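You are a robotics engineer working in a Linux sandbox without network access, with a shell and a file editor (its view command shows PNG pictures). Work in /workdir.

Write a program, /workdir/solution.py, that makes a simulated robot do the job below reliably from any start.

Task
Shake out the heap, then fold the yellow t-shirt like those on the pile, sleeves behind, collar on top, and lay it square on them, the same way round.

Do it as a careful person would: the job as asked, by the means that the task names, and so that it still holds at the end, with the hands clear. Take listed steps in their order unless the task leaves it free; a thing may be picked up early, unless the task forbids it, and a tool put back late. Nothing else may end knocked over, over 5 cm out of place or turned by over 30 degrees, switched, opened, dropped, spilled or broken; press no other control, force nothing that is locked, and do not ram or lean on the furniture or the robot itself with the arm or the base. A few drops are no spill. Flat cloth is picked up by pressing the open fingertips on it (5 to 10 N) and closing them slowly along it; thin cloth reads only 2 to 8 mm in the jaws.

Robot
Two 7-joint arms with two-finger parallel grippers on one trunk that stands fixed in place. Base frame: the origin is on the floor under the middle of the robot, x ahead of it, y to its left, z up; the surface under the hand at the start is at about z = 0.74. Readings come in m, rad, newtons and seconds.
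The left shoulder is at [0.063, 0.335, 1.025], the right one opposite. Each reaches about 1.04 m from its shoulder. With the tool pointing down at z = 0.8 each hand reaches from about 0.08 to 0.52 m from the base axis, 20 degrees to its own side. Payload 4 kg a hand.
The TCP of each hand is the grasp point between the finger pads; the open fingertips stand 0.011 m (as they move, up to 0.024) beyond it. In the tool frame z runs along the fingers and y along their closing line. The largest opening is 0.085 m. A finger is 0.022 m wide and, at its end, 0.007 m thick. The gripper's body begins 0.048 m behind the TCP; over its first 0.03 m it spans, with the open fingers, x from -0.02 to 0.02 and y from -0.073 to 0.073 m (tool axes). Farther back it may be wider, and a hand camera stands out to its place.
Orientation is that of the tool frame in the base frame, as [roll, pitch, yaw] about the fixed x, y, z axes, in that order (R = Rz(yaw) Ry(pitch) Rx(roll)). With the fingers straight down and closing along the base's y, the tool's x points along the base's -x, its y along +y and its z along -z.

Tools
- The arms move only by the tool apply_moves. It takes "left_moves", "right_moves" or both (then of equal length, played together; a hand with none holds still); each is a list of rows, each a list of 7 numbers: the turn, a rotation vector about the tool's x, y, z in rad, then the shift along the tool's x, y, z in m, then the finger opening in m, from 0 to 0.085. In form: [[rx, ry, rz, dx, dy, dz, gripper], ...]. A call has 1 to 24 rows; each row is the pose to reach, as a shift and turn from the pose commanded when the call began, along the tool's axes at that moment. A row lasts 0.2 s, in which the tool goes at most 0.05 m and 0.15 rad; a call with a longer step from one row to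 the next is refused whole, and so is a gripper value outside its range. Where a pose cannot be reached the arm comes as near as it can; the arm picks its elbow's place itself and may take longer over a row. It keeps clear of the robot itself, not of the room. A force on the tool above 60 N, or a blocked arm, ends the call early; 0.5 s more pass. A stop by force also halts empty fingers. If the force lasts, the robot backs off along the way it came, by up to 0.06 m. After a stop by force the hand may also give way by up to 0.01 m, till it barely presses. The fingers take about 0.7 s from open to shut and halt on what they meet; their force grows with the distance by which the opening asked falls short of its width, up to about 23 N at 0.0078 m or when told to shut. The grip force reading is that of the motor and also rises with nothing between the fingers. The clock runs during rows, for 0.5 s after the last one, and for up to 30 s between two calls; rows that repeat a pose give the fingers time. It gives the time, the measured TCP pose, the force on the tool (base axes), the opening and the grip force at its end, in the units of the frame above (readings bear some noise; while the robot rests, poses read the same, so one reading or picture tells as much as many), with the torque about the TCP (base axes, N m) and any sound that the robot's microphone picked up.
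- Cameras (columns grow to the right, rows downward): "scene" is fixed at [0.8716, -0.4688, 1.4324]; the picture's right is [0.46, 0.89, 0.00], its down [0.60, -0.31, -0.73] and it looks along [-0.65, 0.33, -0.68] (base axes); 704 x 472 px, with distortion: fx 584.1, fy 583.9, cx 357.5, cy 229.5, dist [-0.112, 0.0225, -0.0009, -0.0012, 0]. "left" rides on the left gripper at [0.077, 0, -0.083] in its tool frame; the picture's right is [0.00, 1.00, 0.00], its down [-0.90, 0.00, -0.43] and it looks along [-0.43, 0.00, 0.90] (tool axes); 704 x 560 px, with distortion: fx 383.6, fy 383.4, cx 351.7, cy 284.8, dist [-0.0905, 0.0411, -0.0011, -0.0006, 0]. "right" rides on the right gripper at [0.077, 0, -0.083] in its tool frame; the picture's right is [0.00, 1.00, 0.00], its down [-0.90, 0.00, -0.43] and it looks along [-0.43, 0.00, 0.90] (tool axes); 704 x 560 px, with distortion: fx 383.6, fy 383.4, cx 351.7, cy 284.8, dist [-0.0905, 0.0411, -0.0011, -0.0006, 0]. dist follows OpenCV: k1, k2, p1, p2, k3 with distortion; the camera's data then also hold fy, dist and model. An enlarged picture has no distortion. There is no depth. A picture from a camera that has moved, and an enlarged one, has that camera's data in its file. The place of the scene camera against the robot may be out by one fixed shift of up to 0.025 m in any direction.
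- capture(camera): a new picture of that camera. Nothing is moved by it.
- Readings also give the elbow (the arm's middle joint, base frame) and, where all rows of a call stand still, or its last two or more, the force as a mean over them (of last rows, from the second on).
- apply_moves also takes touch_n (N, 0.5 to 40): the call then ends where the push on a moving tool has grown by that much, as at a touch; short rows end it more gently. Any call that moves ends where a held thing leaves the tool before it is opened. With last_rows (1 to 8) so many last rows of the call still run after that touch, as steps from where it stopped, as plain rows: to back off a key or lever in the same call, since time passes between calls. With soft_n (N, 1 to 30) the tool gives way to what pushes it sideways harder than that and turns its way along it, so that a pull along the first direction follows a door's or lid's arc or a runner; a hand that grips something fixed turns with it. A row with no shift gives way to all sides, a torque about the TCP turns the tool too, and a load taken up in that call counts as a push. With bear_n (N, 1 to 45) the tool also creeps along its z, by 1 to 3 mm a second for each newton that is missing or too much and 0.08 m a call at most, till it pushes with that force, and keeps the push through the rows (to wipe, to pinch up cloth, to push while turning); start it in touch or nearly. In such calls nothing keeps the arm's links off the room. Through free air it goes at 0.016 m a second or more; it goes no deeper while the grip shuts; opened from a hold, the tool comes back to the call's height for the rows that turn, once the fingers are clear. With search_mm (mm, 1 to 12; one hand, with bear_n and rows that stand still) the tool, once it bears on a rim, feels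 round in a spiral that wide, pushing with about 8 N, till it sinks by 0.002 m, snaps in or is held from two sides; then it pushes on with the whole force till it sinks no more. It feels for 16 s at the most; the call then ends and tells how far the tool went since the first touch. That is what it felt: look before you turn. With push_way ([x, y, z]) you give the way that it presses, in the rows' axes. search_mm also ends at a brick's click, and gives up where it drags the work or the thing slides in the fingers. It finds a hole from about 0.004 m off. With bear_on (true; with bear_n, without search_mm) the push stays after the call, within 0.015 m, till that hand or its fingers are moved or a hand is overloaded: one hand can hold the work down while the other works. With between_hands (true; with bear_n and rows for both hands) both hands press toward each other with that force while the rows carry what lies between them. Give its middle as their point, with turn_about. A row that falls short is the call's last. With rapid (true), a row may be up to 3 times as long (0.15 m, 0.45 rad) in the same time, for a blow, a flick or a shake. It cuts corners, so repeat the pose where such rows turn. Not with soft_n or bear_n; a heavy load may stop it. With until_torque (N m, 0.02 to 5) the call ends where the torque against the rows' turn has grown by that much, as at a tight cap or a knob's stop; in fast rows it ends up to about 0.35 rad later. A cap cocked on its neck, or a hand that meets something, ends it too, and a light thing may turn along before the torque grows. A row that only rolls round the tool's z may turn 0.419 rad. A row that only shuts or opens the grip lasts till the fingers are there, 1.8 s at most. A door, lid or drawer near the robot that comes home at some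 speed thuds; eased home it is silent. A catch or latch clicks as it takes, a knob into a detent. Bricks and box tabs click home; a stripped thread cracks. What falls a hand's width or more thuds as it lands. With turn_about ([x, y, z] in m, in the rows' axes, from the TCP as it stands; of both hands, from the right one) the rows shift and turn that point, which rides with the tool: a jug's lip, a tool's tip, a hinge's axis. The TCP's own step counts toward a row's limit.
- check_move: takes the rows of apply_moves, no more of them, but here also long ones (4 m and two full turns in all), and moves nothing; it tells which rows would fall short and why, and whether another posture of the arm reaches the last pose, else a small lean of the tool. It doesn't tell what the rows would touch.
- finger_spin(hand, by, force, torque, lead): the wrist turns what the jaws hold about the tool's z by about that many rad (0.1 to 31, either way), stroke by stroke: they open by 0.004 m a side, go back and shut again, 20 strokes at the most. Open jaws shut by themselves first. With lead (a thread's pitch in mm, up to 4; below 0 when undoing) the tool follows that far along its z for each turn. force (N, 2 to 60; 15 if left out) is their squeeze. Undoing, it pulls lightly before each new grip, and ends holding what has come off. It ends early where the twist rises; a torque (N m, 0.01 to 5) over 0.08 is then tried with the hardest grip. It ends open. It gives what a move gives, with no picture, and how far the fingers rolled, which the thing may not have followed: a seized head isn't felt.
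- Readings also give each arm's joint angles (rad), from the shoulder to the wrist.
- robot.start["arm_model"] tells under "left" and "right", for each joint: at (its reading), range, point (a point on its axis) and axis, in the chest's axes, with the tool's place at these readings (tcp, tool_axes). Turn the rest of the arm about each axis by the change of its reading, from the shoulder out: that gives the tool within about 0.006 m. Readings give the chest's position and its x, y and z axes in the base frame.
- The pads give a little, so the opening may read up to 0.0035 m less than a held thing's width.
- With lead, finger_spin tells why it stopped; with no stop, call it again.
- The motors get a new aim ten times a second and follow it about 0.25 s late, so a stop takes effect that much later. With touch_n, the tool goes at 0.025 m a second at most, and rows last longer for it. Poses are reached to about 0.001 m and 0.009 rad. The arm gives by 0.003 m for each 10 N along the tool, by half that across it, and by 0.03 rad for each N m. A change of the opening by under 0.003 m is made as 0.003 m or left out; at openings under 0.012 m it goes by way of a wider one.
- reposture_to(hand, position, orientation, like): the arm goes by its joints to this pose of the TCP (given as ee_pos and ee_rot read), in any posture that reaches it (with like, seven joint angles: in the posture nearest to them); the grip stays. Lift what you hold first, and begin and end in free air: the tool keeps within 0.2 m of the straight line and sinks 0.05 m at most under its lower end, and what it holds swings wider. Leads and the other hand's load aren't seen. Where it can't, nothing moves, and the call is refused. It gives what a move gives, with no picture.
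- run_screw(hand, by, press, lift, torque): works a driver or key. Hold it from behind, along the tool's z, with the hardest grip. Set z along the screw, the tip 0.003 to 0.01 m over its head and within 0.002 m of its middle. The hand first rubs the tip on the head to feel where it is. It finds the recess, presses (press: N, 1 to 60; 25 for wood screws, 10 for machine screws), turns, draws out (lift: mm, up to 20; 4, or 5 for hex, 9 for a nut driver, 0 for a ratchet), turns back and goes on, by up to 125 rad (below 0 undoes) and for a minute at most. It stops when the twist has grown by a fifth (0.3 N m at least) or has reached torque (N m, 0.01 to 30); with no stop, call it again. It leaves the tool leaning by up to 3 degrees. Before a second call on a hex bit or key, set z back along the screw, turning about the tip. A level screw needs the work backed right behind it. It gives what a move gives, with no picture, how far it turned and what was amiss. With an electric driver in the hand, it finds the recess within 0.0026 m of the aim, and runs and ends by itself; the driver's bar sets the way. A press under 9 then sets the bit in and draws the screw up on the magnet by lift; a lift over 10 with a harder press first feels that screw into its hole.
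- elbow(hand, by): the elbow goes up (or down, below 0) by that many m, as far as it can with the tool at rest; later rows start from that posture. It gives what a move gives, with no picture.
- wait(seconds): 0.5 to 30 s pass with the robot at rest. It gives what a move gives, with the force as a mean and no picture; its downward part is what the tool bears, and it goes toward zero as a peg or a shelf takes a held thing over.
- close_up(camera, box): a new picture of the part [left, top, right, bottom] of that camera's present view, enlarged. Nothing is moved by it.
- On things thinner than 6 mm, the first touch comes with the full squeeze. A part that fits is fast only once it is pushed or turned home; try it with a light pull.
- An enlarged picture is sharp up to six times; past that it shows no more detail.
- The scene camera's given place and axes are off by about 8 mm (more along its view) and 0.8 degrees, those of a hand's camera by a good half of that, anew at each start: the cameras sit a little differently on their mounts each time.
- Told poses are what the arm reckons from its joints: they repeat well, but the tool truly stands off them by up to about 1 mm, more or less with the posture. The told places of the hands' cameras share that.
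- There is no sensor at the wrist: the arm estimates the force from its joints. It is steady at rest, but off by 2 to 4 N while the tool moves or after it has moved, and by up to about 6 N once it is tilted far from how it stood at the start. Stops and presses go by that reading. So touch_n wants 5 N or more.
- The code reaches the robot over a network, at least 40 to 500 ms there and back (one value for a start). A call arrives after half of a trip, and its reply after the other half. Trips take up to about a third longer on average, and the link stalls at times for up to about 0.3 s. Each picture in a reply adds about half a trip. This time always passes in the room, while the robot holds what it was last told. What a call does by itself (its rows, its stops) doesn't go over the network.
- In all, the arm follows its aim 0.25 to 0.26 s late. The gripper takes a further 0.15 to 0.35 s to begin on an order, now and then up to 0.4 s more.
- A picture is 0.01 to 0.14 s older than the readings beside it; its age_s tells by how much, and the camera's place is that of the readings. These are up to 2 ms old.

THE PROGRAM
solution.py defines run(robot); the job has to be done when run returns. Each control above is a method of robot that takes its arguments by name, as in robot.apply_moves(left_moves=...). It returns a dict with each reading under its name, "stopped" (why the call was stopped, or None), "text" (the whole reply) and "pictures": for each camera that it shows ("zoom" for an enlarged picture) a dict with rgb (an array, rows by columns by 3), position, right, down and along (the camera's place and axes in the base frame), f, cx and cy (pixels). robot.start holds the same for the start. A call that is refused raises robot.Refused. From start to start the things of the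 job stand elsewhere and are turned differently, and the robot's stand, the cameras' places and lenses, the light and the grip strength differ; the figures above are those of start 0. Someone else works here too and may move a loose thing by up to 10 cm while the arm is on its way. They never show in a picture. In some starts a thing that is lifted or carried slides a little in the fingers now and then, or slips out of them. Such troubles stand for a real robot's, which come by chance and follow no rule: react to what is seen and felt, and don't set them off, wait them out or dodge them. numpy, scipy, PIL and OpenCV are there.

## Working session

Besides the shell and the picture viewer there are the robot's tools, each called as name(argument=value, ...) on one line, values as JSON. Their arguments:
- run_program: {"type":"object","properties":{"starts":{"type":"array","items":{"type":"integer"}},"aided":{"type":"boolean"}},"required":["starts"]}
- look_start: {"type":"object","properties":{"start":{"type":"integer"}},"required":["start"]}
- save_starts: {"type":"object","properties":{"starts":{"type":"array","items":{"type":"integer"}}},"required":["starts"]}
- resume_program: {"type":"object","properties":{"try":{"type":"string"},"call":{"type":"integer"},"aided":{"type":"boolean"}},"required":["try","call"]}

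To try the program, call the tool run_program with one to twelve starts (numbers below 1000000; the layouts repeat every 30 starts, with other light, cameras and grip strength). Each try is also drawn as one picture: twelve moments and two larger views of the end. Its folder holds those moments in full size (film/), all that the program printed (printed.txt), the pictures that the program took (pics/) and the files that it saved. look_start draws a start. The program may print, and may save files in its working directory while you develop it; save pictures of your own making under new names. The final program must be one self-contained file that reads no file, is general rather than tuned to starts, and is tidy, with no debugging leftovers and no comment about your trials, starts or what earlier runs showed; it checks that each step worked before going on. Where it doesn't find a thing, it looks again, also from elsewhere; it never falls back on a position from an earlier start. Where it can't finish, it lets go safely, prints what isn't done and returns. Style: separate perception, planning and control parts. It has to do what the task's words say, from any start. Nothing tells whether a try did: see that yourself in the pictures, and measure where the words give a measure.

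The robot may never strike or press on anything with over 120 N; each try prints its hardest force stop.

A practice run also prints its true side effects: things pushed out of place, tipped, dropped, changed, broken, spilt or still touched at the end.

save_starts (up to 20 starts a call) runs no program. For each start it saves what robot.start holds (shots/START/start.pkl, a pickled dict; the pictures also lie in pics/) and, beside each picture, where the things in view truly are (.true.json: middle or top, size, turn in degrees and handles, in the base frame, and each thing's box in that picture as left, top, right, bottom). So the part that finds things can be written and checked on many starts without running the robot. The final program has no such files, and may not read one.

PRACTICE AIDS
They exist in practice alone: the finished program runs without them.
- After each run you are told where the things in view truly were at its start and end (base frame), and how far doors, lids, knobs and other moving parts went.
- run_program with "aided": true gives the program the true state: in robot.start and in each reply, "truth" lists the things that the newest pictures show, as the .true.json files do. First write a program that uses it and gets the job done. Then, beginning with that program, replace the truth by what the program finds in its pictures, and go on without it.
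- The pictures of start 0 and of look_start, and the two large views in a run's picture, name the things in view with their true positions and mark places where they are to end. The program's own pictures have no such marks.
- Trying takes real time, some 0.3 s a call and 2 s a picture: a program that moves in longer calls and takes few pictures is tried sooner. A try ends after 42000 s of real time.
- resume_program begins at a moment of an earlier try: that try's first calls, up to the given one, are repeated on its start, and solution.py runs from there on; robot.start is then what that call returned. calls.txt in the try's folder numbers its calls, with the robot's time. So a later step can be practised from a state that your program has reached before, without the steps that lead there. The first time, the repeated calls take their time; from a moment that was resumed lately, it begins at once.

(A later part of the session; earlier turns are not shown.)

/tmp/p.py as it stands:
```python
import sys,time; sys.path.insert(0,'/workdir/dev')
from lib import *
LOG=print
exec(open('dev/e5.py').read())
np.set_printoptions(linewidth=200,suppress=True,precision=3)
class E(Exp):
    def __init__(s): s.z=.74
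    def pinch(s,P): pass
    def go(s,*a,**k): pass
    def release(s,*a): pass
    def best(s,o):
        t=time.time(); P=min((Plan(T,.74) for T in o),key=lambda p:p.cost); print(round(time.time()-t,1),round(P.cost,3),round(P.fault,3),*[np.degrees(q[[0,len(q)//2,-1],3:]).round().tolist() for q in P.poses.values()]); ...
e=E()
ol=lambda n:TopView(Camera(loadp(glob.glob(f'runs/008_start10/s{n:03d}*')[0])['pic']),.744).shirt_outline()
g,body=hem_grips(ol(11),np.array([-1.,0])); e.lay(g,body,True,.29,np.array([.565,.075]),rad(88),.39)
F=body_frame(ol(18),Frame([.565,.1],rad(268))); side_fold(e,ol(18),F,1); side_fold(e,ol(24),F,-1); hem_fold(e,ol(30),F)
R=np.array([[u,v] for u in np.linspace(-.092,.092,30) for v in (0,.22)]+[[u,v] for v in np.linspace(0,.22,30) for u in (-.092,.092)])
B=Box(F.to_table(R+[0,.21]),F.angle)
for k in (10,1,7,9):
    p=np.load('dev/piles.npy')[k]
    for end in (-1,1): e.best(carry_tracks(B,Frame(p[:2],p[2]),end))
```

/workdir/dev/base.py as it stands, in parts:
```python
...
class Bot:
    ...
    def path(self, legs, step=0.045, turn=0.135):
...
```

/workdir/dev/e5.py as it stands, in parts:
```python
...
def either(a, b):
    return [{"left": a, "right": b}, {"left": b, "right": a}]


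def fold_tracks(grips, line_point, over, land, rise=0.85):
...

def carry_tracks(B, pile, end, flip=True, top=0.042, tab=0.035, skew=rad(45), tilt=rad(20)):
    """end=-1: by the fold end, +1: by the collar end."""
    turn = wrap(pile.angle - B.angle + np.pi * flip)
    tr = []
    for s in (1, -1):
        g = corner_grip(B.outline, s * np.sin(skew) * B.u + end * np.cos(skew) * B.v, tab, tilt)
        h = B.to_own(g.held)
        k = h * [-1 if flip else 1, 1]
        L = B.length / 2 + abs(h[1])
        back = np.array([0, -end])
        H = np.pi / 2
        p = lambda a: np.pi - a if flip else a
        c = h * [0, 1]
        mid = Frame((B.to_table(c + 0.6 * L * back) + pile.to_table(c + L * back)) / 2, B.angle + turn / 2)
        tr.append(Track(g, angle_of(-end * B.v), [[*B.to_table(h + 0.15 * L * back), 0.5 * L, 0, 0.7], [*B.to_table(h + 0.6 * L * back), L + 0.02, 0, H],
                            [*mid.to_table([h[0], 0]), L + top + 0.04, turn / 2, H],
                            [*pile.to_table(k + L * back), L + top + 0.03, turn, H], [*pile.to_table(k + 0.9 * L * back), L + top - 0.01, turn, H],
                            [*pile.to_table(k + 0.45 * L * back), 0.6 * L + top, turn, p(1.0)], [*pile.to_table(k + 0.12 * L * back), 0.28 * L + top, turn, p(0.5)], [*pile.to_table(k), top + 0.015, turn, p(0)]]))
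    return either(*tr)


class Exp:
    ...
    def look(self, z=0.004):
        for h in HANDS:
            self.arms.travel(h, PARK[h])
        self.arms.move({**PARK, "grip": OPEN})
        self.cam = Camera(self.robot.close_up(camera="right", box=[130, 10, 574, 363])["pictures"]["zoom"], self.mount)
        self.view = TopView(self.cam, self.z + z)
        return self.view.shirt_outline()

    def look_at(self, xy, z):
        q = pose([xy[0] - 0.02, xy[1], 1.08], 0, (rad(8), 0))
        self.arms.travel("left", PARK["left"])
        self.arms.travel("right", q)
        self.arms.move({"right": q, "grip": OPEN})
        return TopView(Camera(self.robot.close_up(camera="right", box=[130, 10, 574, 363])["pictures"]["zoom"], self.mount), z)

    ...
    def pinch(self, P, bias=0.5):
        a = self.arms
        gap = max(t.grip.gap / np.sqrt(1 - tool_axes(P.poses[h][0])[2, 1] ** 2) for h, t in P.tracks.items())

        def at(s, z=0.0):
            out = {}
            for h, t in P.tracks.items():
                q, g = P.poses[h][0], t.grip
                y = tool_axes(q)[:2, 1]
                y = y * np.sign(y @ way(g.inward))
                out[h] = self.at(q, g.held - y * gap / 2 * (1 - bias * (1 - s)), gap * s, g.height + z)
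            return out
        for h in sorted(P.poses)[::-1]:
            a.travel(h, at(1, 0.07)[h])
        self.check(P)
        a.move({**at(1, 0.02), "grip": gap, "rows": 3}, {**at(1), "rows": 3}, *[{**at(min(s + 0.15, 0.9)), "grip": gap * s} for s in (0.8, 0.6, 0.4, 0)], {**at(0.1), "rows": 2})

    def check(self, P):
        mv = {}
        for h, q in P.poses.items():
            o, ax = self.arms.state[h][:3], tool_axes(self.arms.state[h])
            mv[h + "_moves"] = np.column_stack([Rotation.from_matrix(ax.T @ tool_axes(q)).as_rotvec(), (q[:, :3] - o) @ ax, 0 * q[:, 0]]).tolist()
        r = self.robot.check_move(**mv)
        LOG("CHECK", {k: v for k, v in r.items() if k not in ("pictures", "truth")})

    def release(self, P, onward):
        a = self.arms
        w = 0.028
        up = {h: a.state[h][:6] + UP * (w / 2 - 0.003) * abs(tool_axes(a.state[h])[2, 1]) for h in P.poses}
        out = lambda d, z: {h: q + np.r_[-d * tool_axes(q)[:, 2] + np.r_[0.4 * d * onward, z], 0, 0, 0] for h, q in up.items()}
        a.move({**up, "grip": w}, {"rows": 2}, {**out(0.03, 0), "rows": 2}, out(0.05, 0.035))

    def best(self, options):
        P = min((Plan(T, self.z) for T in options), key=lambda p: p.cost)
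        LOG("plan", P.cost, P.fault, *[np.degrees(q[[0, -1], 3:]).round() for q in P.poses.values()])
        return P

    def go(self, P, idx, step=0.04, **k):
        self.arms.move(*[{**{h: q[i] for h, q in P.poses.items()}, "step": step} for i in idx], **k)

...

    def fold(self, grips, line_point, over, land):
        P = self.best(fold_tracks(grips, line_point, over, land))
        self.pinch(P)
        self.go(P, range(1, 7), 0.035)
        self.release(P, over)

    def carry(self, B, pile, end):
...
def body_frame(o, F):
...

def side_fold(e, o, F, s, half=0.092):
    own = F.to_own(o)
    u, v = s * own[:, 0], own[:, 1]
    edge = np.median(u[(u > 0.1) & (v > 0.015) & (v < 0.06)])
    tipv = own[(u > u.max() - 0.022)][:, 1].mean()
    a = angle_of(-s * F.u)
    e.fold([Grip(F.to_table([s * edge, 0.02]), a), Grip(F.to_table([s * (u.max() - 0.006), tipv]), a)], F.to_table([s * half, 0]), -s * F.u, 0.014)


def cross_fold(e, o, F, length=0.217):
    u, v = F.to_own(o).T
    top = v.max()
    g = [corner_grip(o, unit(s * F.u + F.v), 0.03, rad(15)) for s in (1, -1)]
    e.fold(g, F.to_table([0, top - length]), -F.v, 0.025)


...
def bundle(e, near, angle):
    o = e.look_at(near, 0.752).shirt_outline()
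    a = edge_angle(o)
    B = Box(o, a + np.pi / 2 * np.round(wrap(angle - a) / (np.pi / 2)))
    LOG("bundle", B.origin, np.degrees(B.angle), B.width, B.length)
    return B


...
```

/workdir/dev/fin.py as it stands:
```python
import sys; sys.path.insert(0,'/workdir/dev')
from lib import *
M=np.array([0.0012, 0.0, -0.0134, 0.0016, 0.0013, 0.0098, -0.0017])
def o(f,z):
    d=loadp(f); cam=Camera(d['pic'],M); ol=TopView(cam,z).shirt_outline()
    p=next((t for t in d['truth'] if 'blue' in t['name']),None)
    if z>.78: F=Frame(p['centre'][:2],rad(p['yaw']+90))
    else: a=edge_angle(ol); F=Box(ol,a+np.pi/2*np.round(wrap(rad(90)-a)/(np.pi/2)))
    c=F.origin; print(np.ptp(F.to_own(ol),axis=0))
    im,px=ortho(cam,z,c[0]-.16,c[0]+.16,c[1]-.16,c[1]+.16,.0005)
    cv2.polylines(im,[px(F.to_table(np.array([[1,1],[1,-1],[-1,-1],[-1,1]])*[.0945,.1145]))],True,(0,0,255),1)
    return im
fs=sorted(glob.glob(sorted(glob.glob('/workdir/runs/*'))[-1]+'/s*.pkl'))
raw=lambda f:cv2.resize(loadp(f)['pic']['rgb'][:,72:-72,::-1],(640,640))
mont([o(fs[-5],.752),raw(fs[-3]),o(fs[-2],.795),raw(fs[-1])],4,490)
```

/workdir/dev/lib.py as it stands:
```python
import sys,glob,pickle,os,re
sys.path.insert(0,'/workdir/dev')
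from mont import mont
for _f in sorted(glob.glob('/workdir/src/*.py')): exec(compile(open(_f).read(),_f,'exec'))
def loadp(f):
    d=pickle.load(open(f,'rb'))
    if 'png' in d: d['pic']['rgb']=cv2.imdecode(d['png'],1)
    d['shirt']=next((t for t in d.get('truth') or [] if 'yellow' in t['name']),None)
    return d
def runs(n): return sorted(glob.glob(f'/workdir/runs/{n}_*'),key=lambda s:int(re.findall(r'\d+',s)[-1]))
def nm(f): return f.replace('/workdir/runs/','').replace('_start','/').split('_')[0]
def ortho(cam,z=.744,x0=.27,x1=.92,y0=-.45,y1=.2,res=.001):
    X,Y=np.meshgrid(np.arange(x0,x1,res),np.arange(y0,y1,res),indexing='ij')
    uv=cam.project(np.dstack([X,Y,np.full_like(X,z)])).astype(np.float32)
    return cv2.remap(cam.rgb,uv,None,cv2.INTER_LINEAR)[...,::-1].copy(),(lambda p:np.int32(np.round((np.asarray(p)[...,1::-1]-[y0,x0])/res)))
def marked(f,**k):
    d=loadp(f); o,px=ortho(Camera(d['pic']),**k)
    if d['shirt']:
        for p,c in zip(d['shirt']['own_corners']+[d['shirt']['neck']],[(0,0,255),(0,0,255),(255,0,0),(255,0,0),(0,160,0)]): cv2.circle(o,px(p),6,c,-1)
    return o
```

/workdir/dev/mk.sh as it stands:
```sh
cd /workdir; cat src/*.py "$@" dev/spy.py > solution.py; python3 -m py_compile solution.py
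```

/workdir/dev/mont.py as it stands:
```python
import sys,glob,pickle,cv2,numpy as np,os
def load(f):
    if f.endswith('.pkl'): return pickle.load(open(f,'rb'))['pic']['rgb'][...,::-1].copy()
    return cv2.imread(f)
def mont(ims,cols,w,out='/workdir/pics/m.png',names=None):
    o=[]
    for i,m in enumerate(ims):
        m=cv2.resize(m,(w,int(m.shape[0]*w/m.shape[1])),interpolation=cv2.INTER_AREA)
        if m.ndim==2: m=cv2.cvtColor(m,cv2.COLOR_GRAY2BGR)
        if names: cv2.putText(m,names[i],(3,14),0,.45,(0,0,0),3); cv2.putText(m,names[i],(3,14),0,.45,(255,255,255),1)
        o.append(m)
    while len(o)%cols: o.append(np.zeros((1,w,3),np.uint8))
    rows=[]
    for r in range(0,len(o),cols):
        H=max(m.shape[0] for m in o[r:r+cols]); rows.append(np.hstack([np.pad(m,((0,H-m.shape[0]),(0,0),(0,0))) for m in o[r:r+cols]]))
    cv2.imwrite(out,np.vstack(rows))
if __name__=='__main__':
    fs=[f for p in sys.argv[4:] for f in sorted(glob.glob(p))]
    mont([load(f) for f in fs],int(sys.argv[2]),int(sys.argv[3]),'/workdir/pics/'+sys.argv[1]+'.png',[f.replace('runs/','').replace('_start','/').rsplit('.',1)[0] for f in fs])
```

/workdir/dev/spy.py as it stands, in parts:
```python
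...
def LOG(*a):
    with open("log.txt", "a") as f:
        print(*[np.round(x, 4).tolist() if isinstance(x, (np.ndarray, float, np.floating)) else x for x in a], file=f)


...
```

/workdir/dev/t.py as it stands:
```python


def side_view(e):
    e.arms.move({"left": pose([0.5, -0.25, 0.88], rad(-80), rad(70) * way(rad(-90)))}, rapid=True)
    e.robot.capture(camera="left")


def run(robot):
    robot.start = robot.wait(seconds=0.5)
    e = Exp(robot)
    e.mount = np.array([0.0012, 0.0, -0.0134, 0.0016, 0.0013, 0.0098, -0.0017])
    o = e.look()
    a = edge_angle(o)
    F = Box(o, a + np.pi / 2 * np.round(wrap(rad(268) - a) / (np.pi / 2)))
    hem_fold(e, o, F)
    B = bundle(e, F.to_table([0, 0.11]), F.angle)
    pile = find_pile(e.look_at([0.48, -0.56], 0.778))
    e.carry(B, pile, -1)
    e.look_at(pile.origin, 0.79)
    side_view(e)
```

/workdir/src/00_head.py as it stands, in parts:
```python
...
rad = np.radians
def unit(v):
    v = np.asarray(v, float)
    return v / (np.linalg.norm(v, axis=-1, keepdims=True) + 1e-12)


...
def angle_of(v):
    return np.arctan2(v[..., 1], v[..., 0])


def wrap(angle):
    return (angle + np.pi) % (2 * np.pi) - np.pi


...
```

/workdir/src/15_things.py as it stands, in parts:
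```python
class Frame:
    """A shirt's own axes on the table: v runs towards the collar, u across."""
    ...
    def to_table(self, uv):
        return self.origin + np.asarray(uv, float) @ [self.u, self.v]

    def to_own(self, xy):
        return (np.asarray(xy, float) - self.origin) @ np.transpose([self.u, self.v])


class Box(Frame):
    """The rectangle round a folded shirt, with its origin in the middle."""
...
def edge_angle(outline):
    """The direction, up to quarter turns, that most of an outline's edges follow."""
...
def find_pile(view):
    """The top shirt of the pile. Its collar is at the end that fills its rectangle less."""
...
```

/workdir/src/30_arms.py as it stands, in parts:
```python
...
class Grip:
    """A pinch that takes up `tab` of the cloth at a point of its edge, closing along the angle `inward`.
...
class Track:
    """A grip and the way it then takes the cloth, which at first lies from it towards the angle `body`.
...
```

View /workdir/pics/m.png

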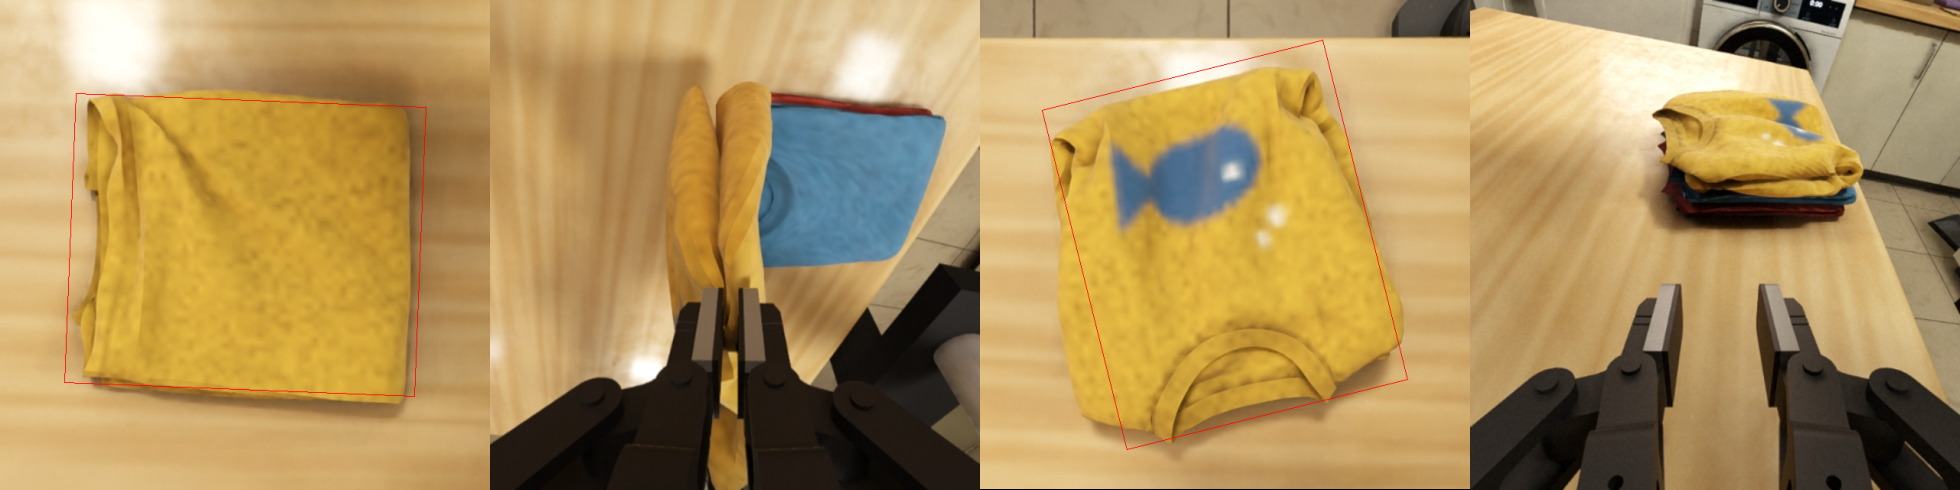

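```bash
cd /workdir && cat >> dev/e5.py <<'E'


def shoulder_grips(F, skew, tab=0.026):
    own = F.to_own(F.outline)
    g = []
    for s in (1, -1):
        c = own[(s * own[:, 0] + 0.8 * own[:, 1]).argmax()]
        inward = np.array([-s * np.sin(skew), -np.cos(skew)])
        g.append(Grip(F.to_table(c - [0, 0.013 * max(0, np.sin(2 * skew - np.pi / 2))]), angle_of(F.to_table(inward) - F.origin), tab, rad(15)))
    return g


def stack_tracks(F, pile, skew, top=0.042, length=0.224):
    turn = wrap(pile.angle + np.pi - F.angle)
    tr = []
    H = np.pi / 2
    for g in shoulder_grips(F, skew):
        u, v = F.to_own(g.held)
        L = F.length / 2 + v - 0.005
        r = length - (F.length / 2 - v)
        f = -length / 2
        hem = f + L - r
        a = F.to_table([0, v - 0.4 * L]); b = pile.to_table([0, hem])
        mid = Frame((a + b) / 2, F.angle + turn / 2)
        at = lambda vv, h, p: [*pile.to_table([-u, vv]), h + top, turn, p]
        tr.append(Track(g, F.angle + np.pi, [[*F.to_table([u, v - 0.15 * L]), 0.45 * L, 0, 0.9], [*F.to_table([u, v - 0.4 * L]), 0.9 * L, 0, H], [*mid.to_table([u, 0]), L + top + 0.03, turn / 2, H],
                  at(hem + 0.01, L + 0.025, H), at(hem - 0.02, L - 0.01, H), at(f, r + 0.04, H), at(f + 0.3 * r, 0.8 * r, 2.0), at(f + 0.75 * r, 0.4 * r, 2.6), at(f + r, 0.02, np.pi)]))
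    return either(*tr)


def stack(e, F, pile, skew):
    P = e.best(stack_tracks(F, pile, skew))
    e.pinch(P)
    e.go(P, [1, 2, 3, 4, 4, 4])
    e.go(P, [5, 6, 7, 8, 9], 0.035)
    e.release(P, pile.v)
E
cat >> /tmp/p.py <<'E'
print()
o=ol(30); a = edge_angle(o); F = Box(o, a + np.pi / 2 * np.round(wrap(rad(268) - a) / (np.pi / 2)))
for k in (10,1,7,9):
    p=np.load('dev/piles.npy')[k]
    for sk in (45,80): e.best(stack_tracks(F,Frame(p[:2],p[2]),rad(sk)))
E
python3 /tmp/p.py | tail -8
python3 - <<'E'
s=open('/workdir/dev/t.py').read()
s=s[:s.index('    hem_fold')]+'''    pile = find_pile(e.look_at([0.48, -0.56], 0.778))
    stack(e, F, pile, rad(80))
    e.look_at(pile.origin, 0.79)
    side_view(e)
'''
open('/workdir/dev/t.py','w').write(s)
E
sed -i 's/^mont.*/mont(([o(fs[-5],.752),raw(fs[-3])] if len(sys.argv)>1 else [])+[o(fs[-2],.795),raw(fs[-1])],4 if len(sys.argv)>1 else 2,490)/' dev/fin.py
sh dev/mk.sh dev/e5.py dev/t.py
```

```text
0.4 1.114 0.008 [[12.0, -2.0, -54.0], [50.0, -41.0, -81.0], [-4.0, -51.0, -31.0]] [[-1.0, 19.0, 41.0], [21.0, 21.0, -77.0], [-20.0, 11.0, -121.0]]
0.3 0.426 0.004 [[13.0, -11.0, -86.0], [24.0, -55.0, -76.0], [11.0, -41.0, 4.0]] [[-10.0, 9.0, 74.0], [15.0, 11.0, -76.0], [-11.0, 27.0, -156.0]]
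0.6 1.521 0.028 [[13.0, 0.0, -48.0], [30.0, -74.0, -85.0], [20.0, -58.0, -39.0]] [[2.0, 22.0, 42.0], [4.0, -24.0, -91.0], [-2.0, 19.0, -133.0]]
0.5 1.417 0.041 [[14.0, -11.0, -84.0], [58.0, -63.0, -75.0], [20.0, -62.0, -10.0]] [[-10.0, 9.0, 76.0], [11.0, -12.0, -91.0], [29.0, 55.0, -171.0]]
0.4 1.085 0.009 [[14.0, -0.0, -50.0], [33.0, -60.0, -36.0], [10.0, -52.0, -15.0]] [[3.0, 19.0, 41.0], [12.0, -13.0, -62.0], [-19.0, -7.0, -107.0]]
0.5 0.584 0.005 [[13.0, -11.0, -88.0], [25.0, -64.0, -49.0], [21.0, -47.0, 20.0]] [[-10.0, 9.0, 74.0], [11.0, -10.0, -61.0], [-8.0, 14.0, -142.0]]
0.6 38.497 0.515 [[15.0, 1.0, -50.0], [61.0, -77.0, -104.0], [33.0, -71.0, -64.0]] [[4.0, 23.0, 41.0], [22.0, 2.0, -113.0], [4.0, 28.0, -158.0]]
0.3 50.759 0.575 [[5.0, -9.0, -87.0], [47.0, -82.0, -106.0], [33.0, -72.0, -34.0]] [[-13.0, 19.0, 78.0], [14.0, -9.0, -116.0], [5.0, 28.0, -193.0]]
```

resume_program(try="008_start10", call=76, aided=true)

```text
start 10: the program ran to its end; ended at 330 s after 23 calls; force stops 0; side effects: none; picture: runs/013_start10/film.png
truly, at the start (base frame, m): yellow t-shirt middle [0.477, -0.287, 0.767], its own corners (two of the hem, then the upper outer ends) [[0.48, -0.297, 0.741], [0.493, -0.24, 0.741], [0.503, -0.201, 0.742], [0.455, -0.376, 0.741]], the middle of its top edge [0.558, -0.216, 0.743], 24% lying open; folded blue t-shirt middle [0.453, -0.568, 0.771], turned -76.0 degrees; folded red t-shirt middle [0.464, -0.565, 0.75], turned -78.0 degrees
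truly, at the end (base frame, m): yellow t-shirt middle [0.44, -0.576, 0.785], its own corners (two of the hem, then the upper outer ends) [[0.54, -0.461, 0.748], [0.546, -0.718, 0.742], [0.432, -0.623, 0.786], [0.398, -0.532, 0.786]], the middle of its top edge [0.502, -0.563, 0.788], 37% lying open; folded blue t-shirt middle [0.453, -0.568, 0.771], turned -76.0 degrees; folded red t-shirt middle [0.464, -0.565, 0.75], turned -78.0 degrees
```

```bash
cd /workdir && python3 dev/fin.py && grep -v look $(ls -d runs/* | tail -1)/log.txt | cut -c1-420
```

```text
[0.26950258 0.23128643]
#1 wait run t=262.5 real=1 rows= 
#5 close_up run t=None real=7 [0.766, [[0.543, 0.098, 0.756], [0.614, 0.088, 0.755], [0.519, -0.24, 0.761], [0.593, -0.24, 0.756]], 0.53, [0.556, -0.323, 0.743]]
#9 close_up run t=None real=13 
plan 0.4295 0.0038 [[14.0, -11.0, -84.0], [11.0, -42.0, 4.0]] [[-10.0, 9.0, 76.0], [-11.0, 27.0, -156.0]]
#10 reposture_to pinch t=282.3 real=17 rows= r[0.644, -0.31, 0.837] F-0.1 w0.0852 sw3 
#11 reposture_to pinch t=286.1 real=19 rows= l[0.466, -0.276, 0.838] F3.0 w0.0852 sw3 
CHECK {'stopped': None, 'text': 'right hand would fall short: row 9, 10 (row 9: joint 6, 7 at its end (1 is at the shoulder); short by 0.019 m and 0.96 rad; another posture of the arm reaches the last pose)', 'right hand would fall short': 'row 9, 10 (row 9: joint 6, 7 at its end (1 is at the shoulder); short by 0.019 m and 0.96 rad; another posture of the arm reaches the last pose)'}
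#13 apply_moves pinch t=291.3 real=55 rows=12 l[0.474, -0.275, 0.769] F6.0 w0.0041 sw3 r[0.637, -0.309, 0.767] F2.5 w0.0036 sw3 
#14 apply_moves go t=298.0 real=131 rows=24 l[0.524, -0.399, 1.2] F4.5 w0.0041 sw-0 r[0.584, -0.533, 1.232] F-0.7 w0.0036 sw-17 
#15 apply_moves go t=300.6 real=153 rows=4 l[0.535, -0.456, 1.203] F3.6 w0.0041 sw8 r[0.571, -0.611, 1.23] F0.1 w0.0036 sw-17 
#16 apply_moves go t=306.4 real=227 rows=23 l[0.489, -0.474, 0.819] F3.1 w0.0036 sw-0 r[0.547, -0.627, 0.823] F-0.4 w0.0036 sw-33 
#17 apply_moves release t=310.1 real=253 rows=7 l[0.498, -0.442, 0.873] F3.2 w0.0276 sw0 SHORT 0.026 [0.979, 1.159, 0.021, 0.717, -0.459, 0.59, -0.756] r[0.568, -0.64, 0.872] F-0.5 w0.0283 sw5 SHORT 0.037 [-0.663, 1.332, 0.07, 0.182, -0.326, 2.07, -2.11]  right hand out of reach, approached as far as the arm can: row 6 (row 6: joint 6 at its end (1 is at the shoulder); short by 0.009 m and 0.0 rad)
#21 close_up run t=None real=265 [0.818, [[0.54, -0.461, 0.748], [0.546, -0.718, 0.742], [0.432, -0.623, 0.786], [0.398, -0.532, 0.786]], 0.37, [0.502, -0.563, 0.788]]
#22 apply_moves side_view t=329.4 real=268 rows=6 l[0.498, -0.25, 0.881] F5.0 w0.0276 sw67 
#23 capture run t=None real=269 
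```

View /workdir/pics/m.png

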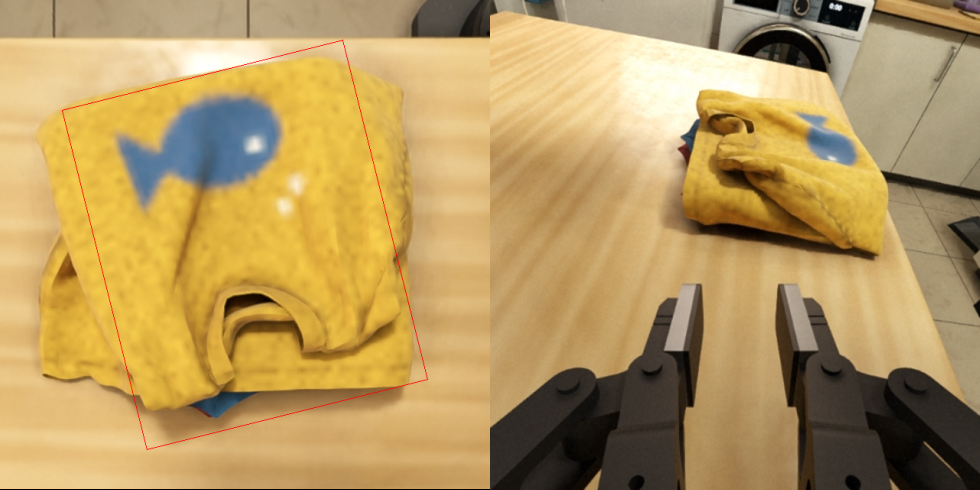

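```bash
cd /workdir && python3 - <<'E'
s=open('dev/e5.py').read()
s=s.replace('def side_fold(e, o, F, s, half=0.092):','def side_fold(e, o, F, s, half=0.088, top=0.074):')
s=s.replace('''    a = angle_of(-s * F.u)
''','''    over = unit(-s * F.u - F.v * (half - top) / 0.41)
    a = angle_of(over)
''').replace('F.to_table([s * half, 0]), -s * F.u, 0.014)','F.to_table([s * half, 0]), over, 0.014)')
s=s.replace('def fold(self, grips, line_point, over, land):','def fold(self, grips, line_point, over, land, rise=0.85):').replace('self.best(fold_tracks(grips, line_point, over, land))','self.best(fold_tracks(grips, line_point, over, land, rise))')
s=s.replace('length=0.217','length=0.23').replace('-F.v, 0.025)','-F.v, 0.025, 0.5)')
s=s.replace('pile, end, flip=True','pile, end, flip=False').replace("        self.check(P)\n","")
open('dev/e5.py','w').write(s)
s=open('/workdir/dev/t.py').read()
s=s[:s.index('    a = edge_angle')]+'''    F = body_frame(o, Frame([0.565, 0.10], rad(268)))
    for s in (1, -1):
        side_fold(e, o, F, s)
        o = e.look()
    cross_fold(e, o, F)
    B = bundle(e, F.to_table([0, 0.11]), F.angle + np.pi)
    pile = find_pile(e.look_at([0.48, -0.56], 0.778))
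    e.carry(B, pile, -1)
    e.look_at(pile.origin, 0.79)
    side_view(e)
'''
open('/workdir/dev/t.py','w').write(s)
E
sed -i 's/^mont.*/mont([raw(fs[-6]),o(fs[-5],.752),raw(fs[-3]),o(fs[-2],.795),raw(fs[-1])],3,520)/' dev/fin.py
sh dev/mk.sh dev/e5.py dev/t.py
```

```text
(no output)
```

resume_program(try="008_start10", call=64, aided=true)

```text
start 10: the program ran to its end; ended at 377 s after 50 calls; force stops 0; side effects: none; picture: runs/014_start10/film.png
truly, at the start (base frame, m): yellow t-shirt middle [0.477, -0.287, 0.767], its own corners (two of the hem, then the upper outer ends) [[0.48, -0.297, 0.741], [0.493, -0.24, 0.741], [0.503, -0.201, 0.742], [0.455, -0.376, 0.741]], the middle of its top edge [0.558, -0.216, 0.743], 24% lying open; folded blue t-shirt middle [0.453, -0.568, 0.771], turned -76.0 degrees; folded red t-shirt middle [0.464, -0.565, 0.75], turned -78.0 degrees
truly, at the end (base frame, m): yellow t-shirt middle [0.454, -0.576, 0.797], its own corners (two of the hem, then the upper outer ends) [[0.542, -0.542, 0.793], [0.555, -0.612, 0.801], [0.438, -0.55, 0.79], [0.514, -0.588, 0.796]], the middle of its top edge [0.554, -0.552, 0.795], 25% lying open; folded blue t-shirt middle [0.453, -0.568, 0.771], turned -76.0 degrees; folded red t-shirt middle [0.464, -0.565, 0.75], turned -78.0 degrees
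```

```bash
cd /workdir && python3 dev/fin.py && grep -v "look\|reposture" $(ls -d runs/* | tail -1)/log.txt | cut -c1-420
```

```text
[0.18254395 0.21368339]
[0.19716762 0.21421529]
#1 wait run t=209.1 real=2 rows= 
#5 close_up run t=None real=8 [0.766, [[0.409, 0.098, 0.754], [0.727, 0.083, 0.748], [0.797, -0.263, 0.748], [0.329, -0.236, 0.747]], 0.96, [0.558, -0.323, 0.744]]
plan 0.0452 0.0037 [[6.0, -0.0, -91.0], [-30.0, 0.0, -91.0]] [[4.0, -6.0, -92.0], [-27.0, 1.0, -91.0]]
#8 apply_moves pinch t=237.9 real=81 rows=12 l[0.428, 0.079, 0.766] F6.1 w0.0024 sw1 r[0.343, -0.213, 0.767] F3.4 w0.0036 sw-2 
#9 apply_moves go t=242.1 real=120 rows=13 l[0.545, 0.079, 0.772] F2.3 w0.0024 sw11 r[0.623, -0.218, 0.774] F0.4 w0.0036 sw5 
#10 apply_moves release t=244.2 real=134 rows=7 l[0.572, 0.079, 0.804] F2.2 w0.0283 sw11 SHORT 0.056 [0.33, 1.314, -0.161, 0.461, -0.042, 1.861, 1.169] r[0.646, -0.218, 0.803] F1.0 w0.0276 sw14 SHORT 0.059 [0.148, 1.45, -0.042, 0.108, -0.037, 2.037, -1.749]  right hand out of reach, approached as far as the arm can: row 5 (row 5: joint 6 at its end (1 is at the shoulder); short by 0.005 m and 0.0 rad)
#14 close_up run t=None real=143 [0.768, [[0.545, 0.104, 0.756], [0.726, 0.085, 0.748], [0.797, -0.262, 0.748], [0.634, -0.229, 0.759]], 0.73, [0.556, -0.326, 0.742]]
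plan 0.2095 0.0048 [[-3.0, -3.0, -94.0], [30.0, -2.0, -94.0]] [[2.0, 4.0, 84.0], [29.0, -5.0, 85.0]]
#17 apply_moves pinch t=275.1 real=184 rows=12 l[0.718, 0.068, 0.767] F7.1 w0.0024 sw4 r[0.785, -0.248, 0.767] F3.5 w0.0029 sw9 
#18 apply_moves go t=279.1 real=219 rows=14 l[0.601, 0.076, 0.772] F2.0 w0.0024 sw-14 r[0.486, -0.222, 0.774] F-0.1 w0.0029 sw-21 
#19 apply_moves release t=281.5 real=234 rows=7 l[0.556, 0.078, 0.855] F0.5 w0.0283 sw-14 r[0.441, -0.217, 0.858] F-0.5 w0.0276 sw-18 
#23 close_up run t=None real=244 [0.778, [[0.552, 0.105, 0.757], [0.603, 0.092, 0.755], [0.481, -0.225, 0.763], [0.604, -0.224, 0.758]], 0.48, [0.555, -0.327, 0.742]]
plan 1.1322 0.0119 [[20.0, -7.0, -66.0], [17.0, -23.0, 40.0]] [[-10.0, 21.0, 2.0], [-19.0, 30.0, -42.0]]
#26 apply_moves pinch t=308.2 real=277 rows=12 l[0.496, -0.299, 0.768] F5.2 w0.0031 sw2 r[0.605, -0.327, 0.766] F2.8 w0.0019 sw3 
#27 apply_moves go t=313.7 real=341 rows=21 l[0.525, 0.096, 0.786] F1.9 w0.0029 sw18 r[0.627, 0.078, 0.783] F-0.1 w0.0017 sw3 
#28 apply_moves release t=316.2 real=362 rows=7 l[0.511, 0.136, 0.871] F2.5 w0.0281 sw15 r[0.644, 0.073, 0.86] F-0.6 w0.0276 sw5 
#32 close_up bundle t=None real=369 [0.788, [[0.558, 0.112, 0.756], [0.607, 0.095, 0.755], [0.513, -0.071, 0.763], [0.6, -0.011, 0.755]], 0.25, [0.579, 0.099, 0.748]]
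bundle [0.5662, 0.0025] 80.8989 0.1825 0.2137
#36 close_up run t=None real=375 
plan 0.1047 0.0007 [[20.0, 11.0, -54.0], [21.0, -35.0, -121.0]] [[-13.0, 20.0, 36.0], [18.0, 26.0, -31.0]]
#39 apply_moves pinch t=346.9 real=413 rows=12 l[0.484, -0.076, 0.769] F7.7 w0.006 sw-1 r[0.622, -0.101, 0.769] F6.2 w0.0067 sw2 
#40 apply_moves go t=353.5 real=495 rows=24 l[0.536, -0.472, 1.004] F3.5 w0.0053 sw22 r[0.57, -0.601, 1.022] F-0.6 w0.006 sw-21 
#41 apply_moves go t=355.0 real=512 rows=1 l[0.534, -0.471, 1.01] F3.3 w0.0053 sw22 r[0.572, -0.602, 1.02] F-0.2 w0.006 sw-21 
#42 capture run t=None real=522 [1.014, [[0.543, -0.538, 0.787], [0.572, -0.601, 0.795], [0.539, -0.53, 0.949], [0.581, -0.578, 0.867]], 0.1, [0.594, -0.542, 0.818]]
#43 apply_moves go t=359.8 real=570 rows=12 l[0.359, -0.521, 0.815] F2.9 w0.0053 sw15 r[0.384, -0.655, 0.818] F-0.2 w0.0053 sw-7 
#44 apply_moves release t=362.9 real=594 rows=7 l[0.323, -0.499, 0.894] F3.5 w0.0281 sw12 r[0.35, -0.681, 0.902] F-1.5 w0.0283 sw-7 
#48 close_up run t=None real=601 [0.822, [[0.542, -0.542, 0.793], [0.555, -0.612, 0.801], [0.438, -0.55, 0.79], [0.514, -0.588, 0.796]], 0.25, [0.554, -0.552, 0.795]]
#49 apply_moves side_view t=376.4 real=604 rows=6 l[0.498, -0.25, 0.878] F5.1 w0.0281 sw66 
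#50 capture run t=None real=605 
```

View /workdir/pics/m.png

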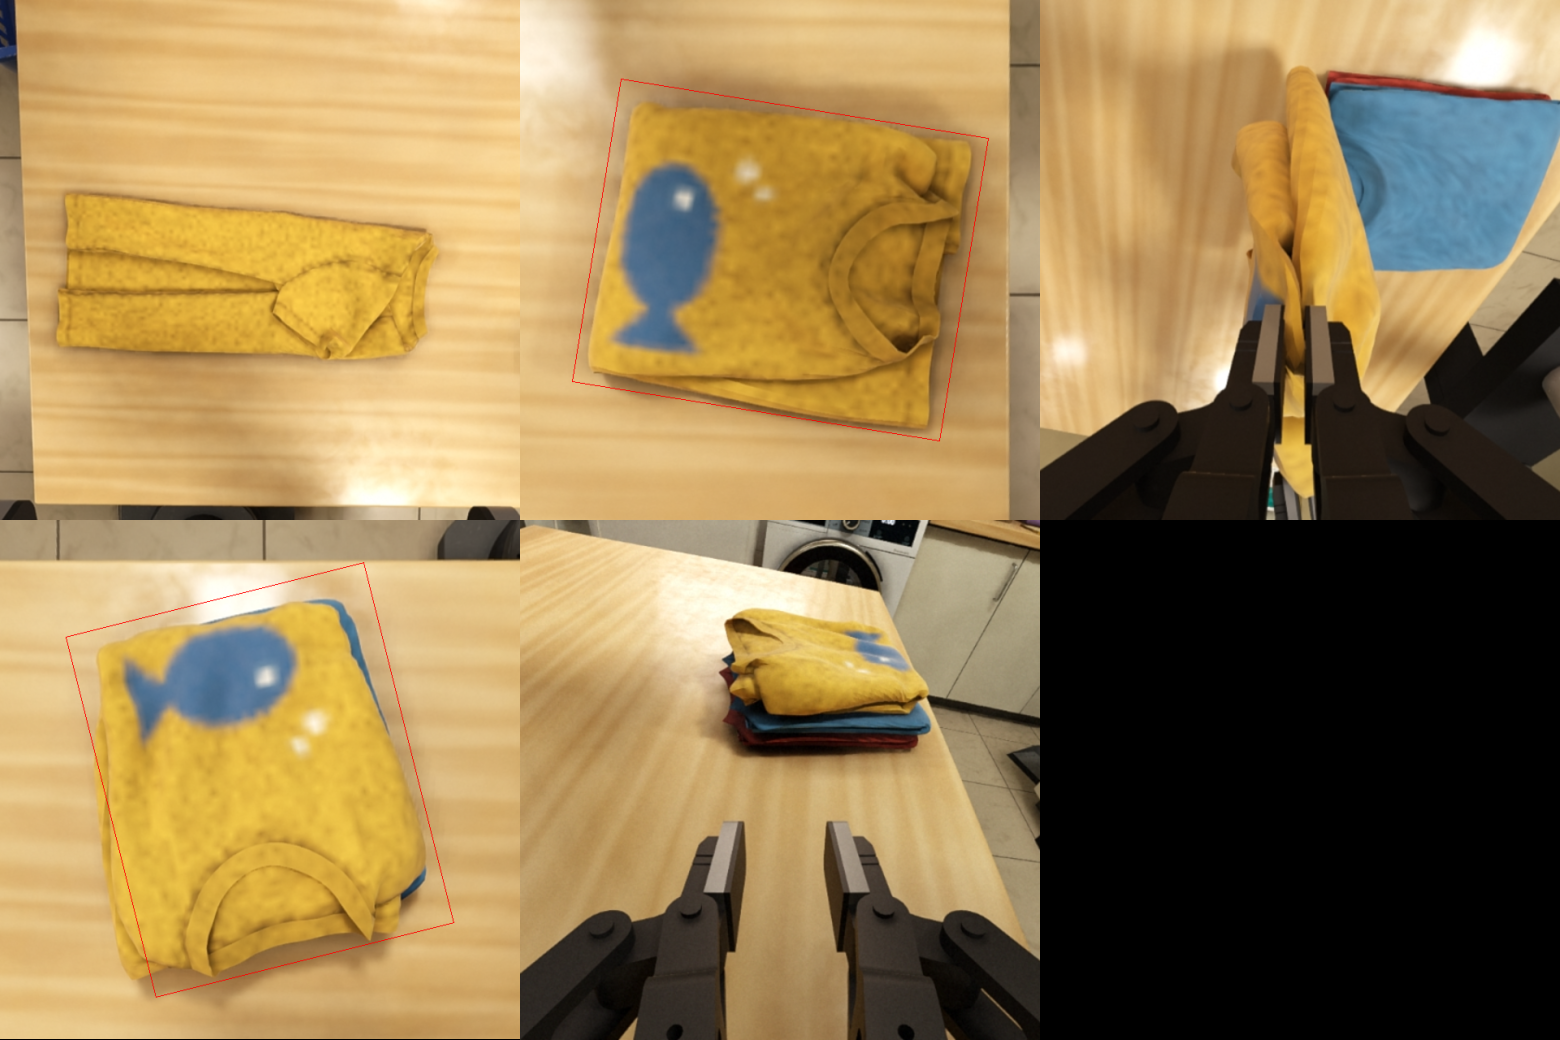

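```bash
cd /workdir && cat > /tmp/v.py <<'E'
import sys; sys.path.insert(0,'/workdir/dev')
from lib import *
ims=[];names=[]
for r in runs('005'):
    log=open(r+'/log.txt').read().split('\n')
    fs=[f for f in sorted(glob.glob(r+'/s*.pkl')) if 'right' in f]
    fs=fs[1::2]
    sc=[f for f in sorted(glob.glob(r+'/s*.pkl')) if 'scene' in f]
    k=sum(f<sc[0] for f in fs)
    for f in fs[k-1:k+2]:
        ims.append(marked(f,x0=.27,x1=.92,y0=-.45,y1=.2)); names.append(nm(f))
mont(ims,7,280,names=names)
E
python3 /tmp/v.py
```

```text
(no output)
```

View /workdir/pics/m.png

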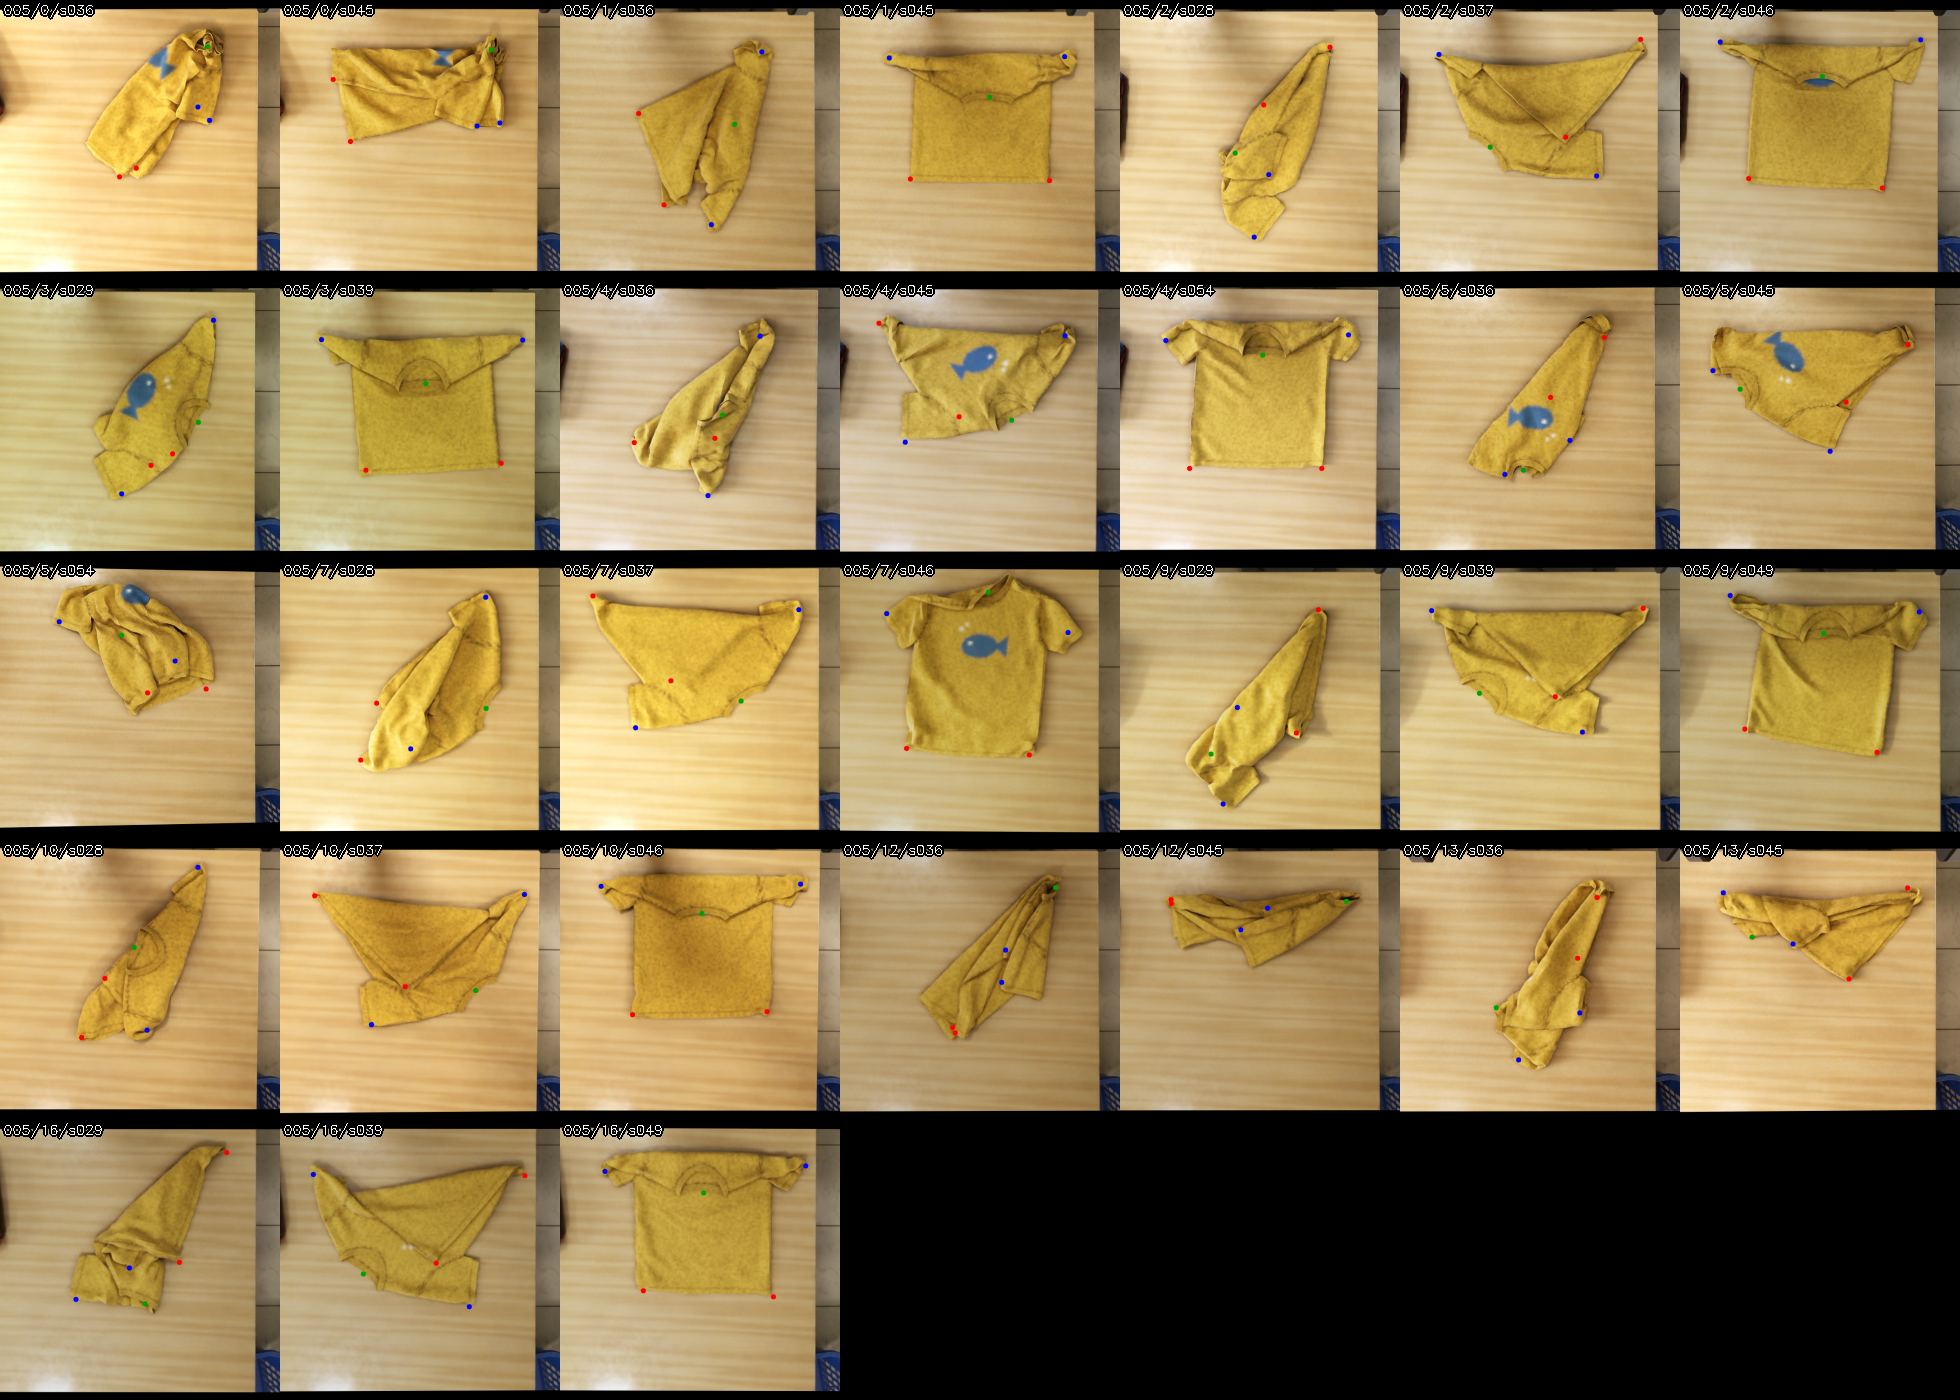

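```bash
cd /workdir && python3 - <<'E'
s=open('dev/e5.py').read()
s=s.replace('''[*pile.to_table(k + L * back), L + top + 0.03, turn, H], [*pile.to_table(k + 0.9 * L * back), L + top - 0.01, turn, H],
                            [*pile.to_table(k + 0.45 * L * back), 0.6 * L + top, turn, p(1.0)],''','''[*pile.to_table(k + L * back + sl), L + top + 0.03 + dz, turn, H], [*pile.to_table(k + 0.9 * L * back + sl), L + top - 0.015 + dz, turn, H],
                            [*pile.to_table(k + 0.45 * L * back + 0.15 * sl), 0.6 * L + top, turn, p(1.0)],''')
s=s.replace('''        c = h * [0, 1]
''','''        c = h * [0, 1]
        beta = rad(18)
        sl = np.array([-L * np.sin(beta) - (s > 0) * 0.15 * (1 - np.cos(beta)), 0])
        dz = (s > 0) * 0.15 * np.sin(beta) - L * (1 - np.cos(beta))
''')
open('dev/e5.py','w').write(s)
s=open('/workdir/dev/t.py').read()
s=s[:s.index('    o = e.look()')]+'''    B = bundle(e, [0.57, -0.01], rad(88))
    pile = find_pile(e.look_at([0.48, -0.56], 0.778))
    LOG("pile", pile.origin, np.degrees(pile.angle), pile.width, pile.length)
    e.carry(B, pile, -1)
    e.look_at(pile.origin, 0.79)
    side_view(e)
'''
open('/workdir/dev/t.py','w').write(s)
E
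sed -i 's/^mont.*/mont([raw(fs[-3]),o(fs[-2],.795),raw(fs[-1])],3,520)/' dev/fin.py
sh dev/mk.sh dev/e5.py dev/t.py
```

```text
(no output)
```

resume_program(try="014_start10", call=96, aided=true)

```text
start 10: the program ran to its end; ended at 381 s after 22 calls; force stops 0; side effects: none; picture: runs/015_start10/film.png
truly, at the start (base frame, m): yellow t-shirt middle [0.477, -0.287, 0.767], its own corners (two of the hem, then the upper outer ends) [[0.48, -0.297, 0.741], [0.493, -0.24, 0.741], [0.503, -0.201, 0.742], [0.455, -0.376, 0.741]], the middle of its top edge [0.558, -0.216, 0.743], 24% lying open; folded blue t-shirt middle [0.453, -0.568, 0.771], turned -76.0 degrees; folded red t-shirt middle [0.464, -0.565, 0.75], turned -78.0 degrees
truly, at the end (base frame, m): yellow t-shirt middle [0.443, -0.559, 0.8], its own corners (two of the hem, then the upper outer ends) [[0.534, -0.451, 0.773], [0.531, -0.568, 0.786], [0.407, -0.547, 0.801], [0.513, -0.542, 0.789]], the middle of its top edge [0.54, -0.537, 0.786], 24% lying open; folded blue t-shirt middle [0.453, -0.568, 0.771], turned -76.0 degrees; folded red t-shirt middle [0.464, -0.565, 0.75], turned -78.0 degrees
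```

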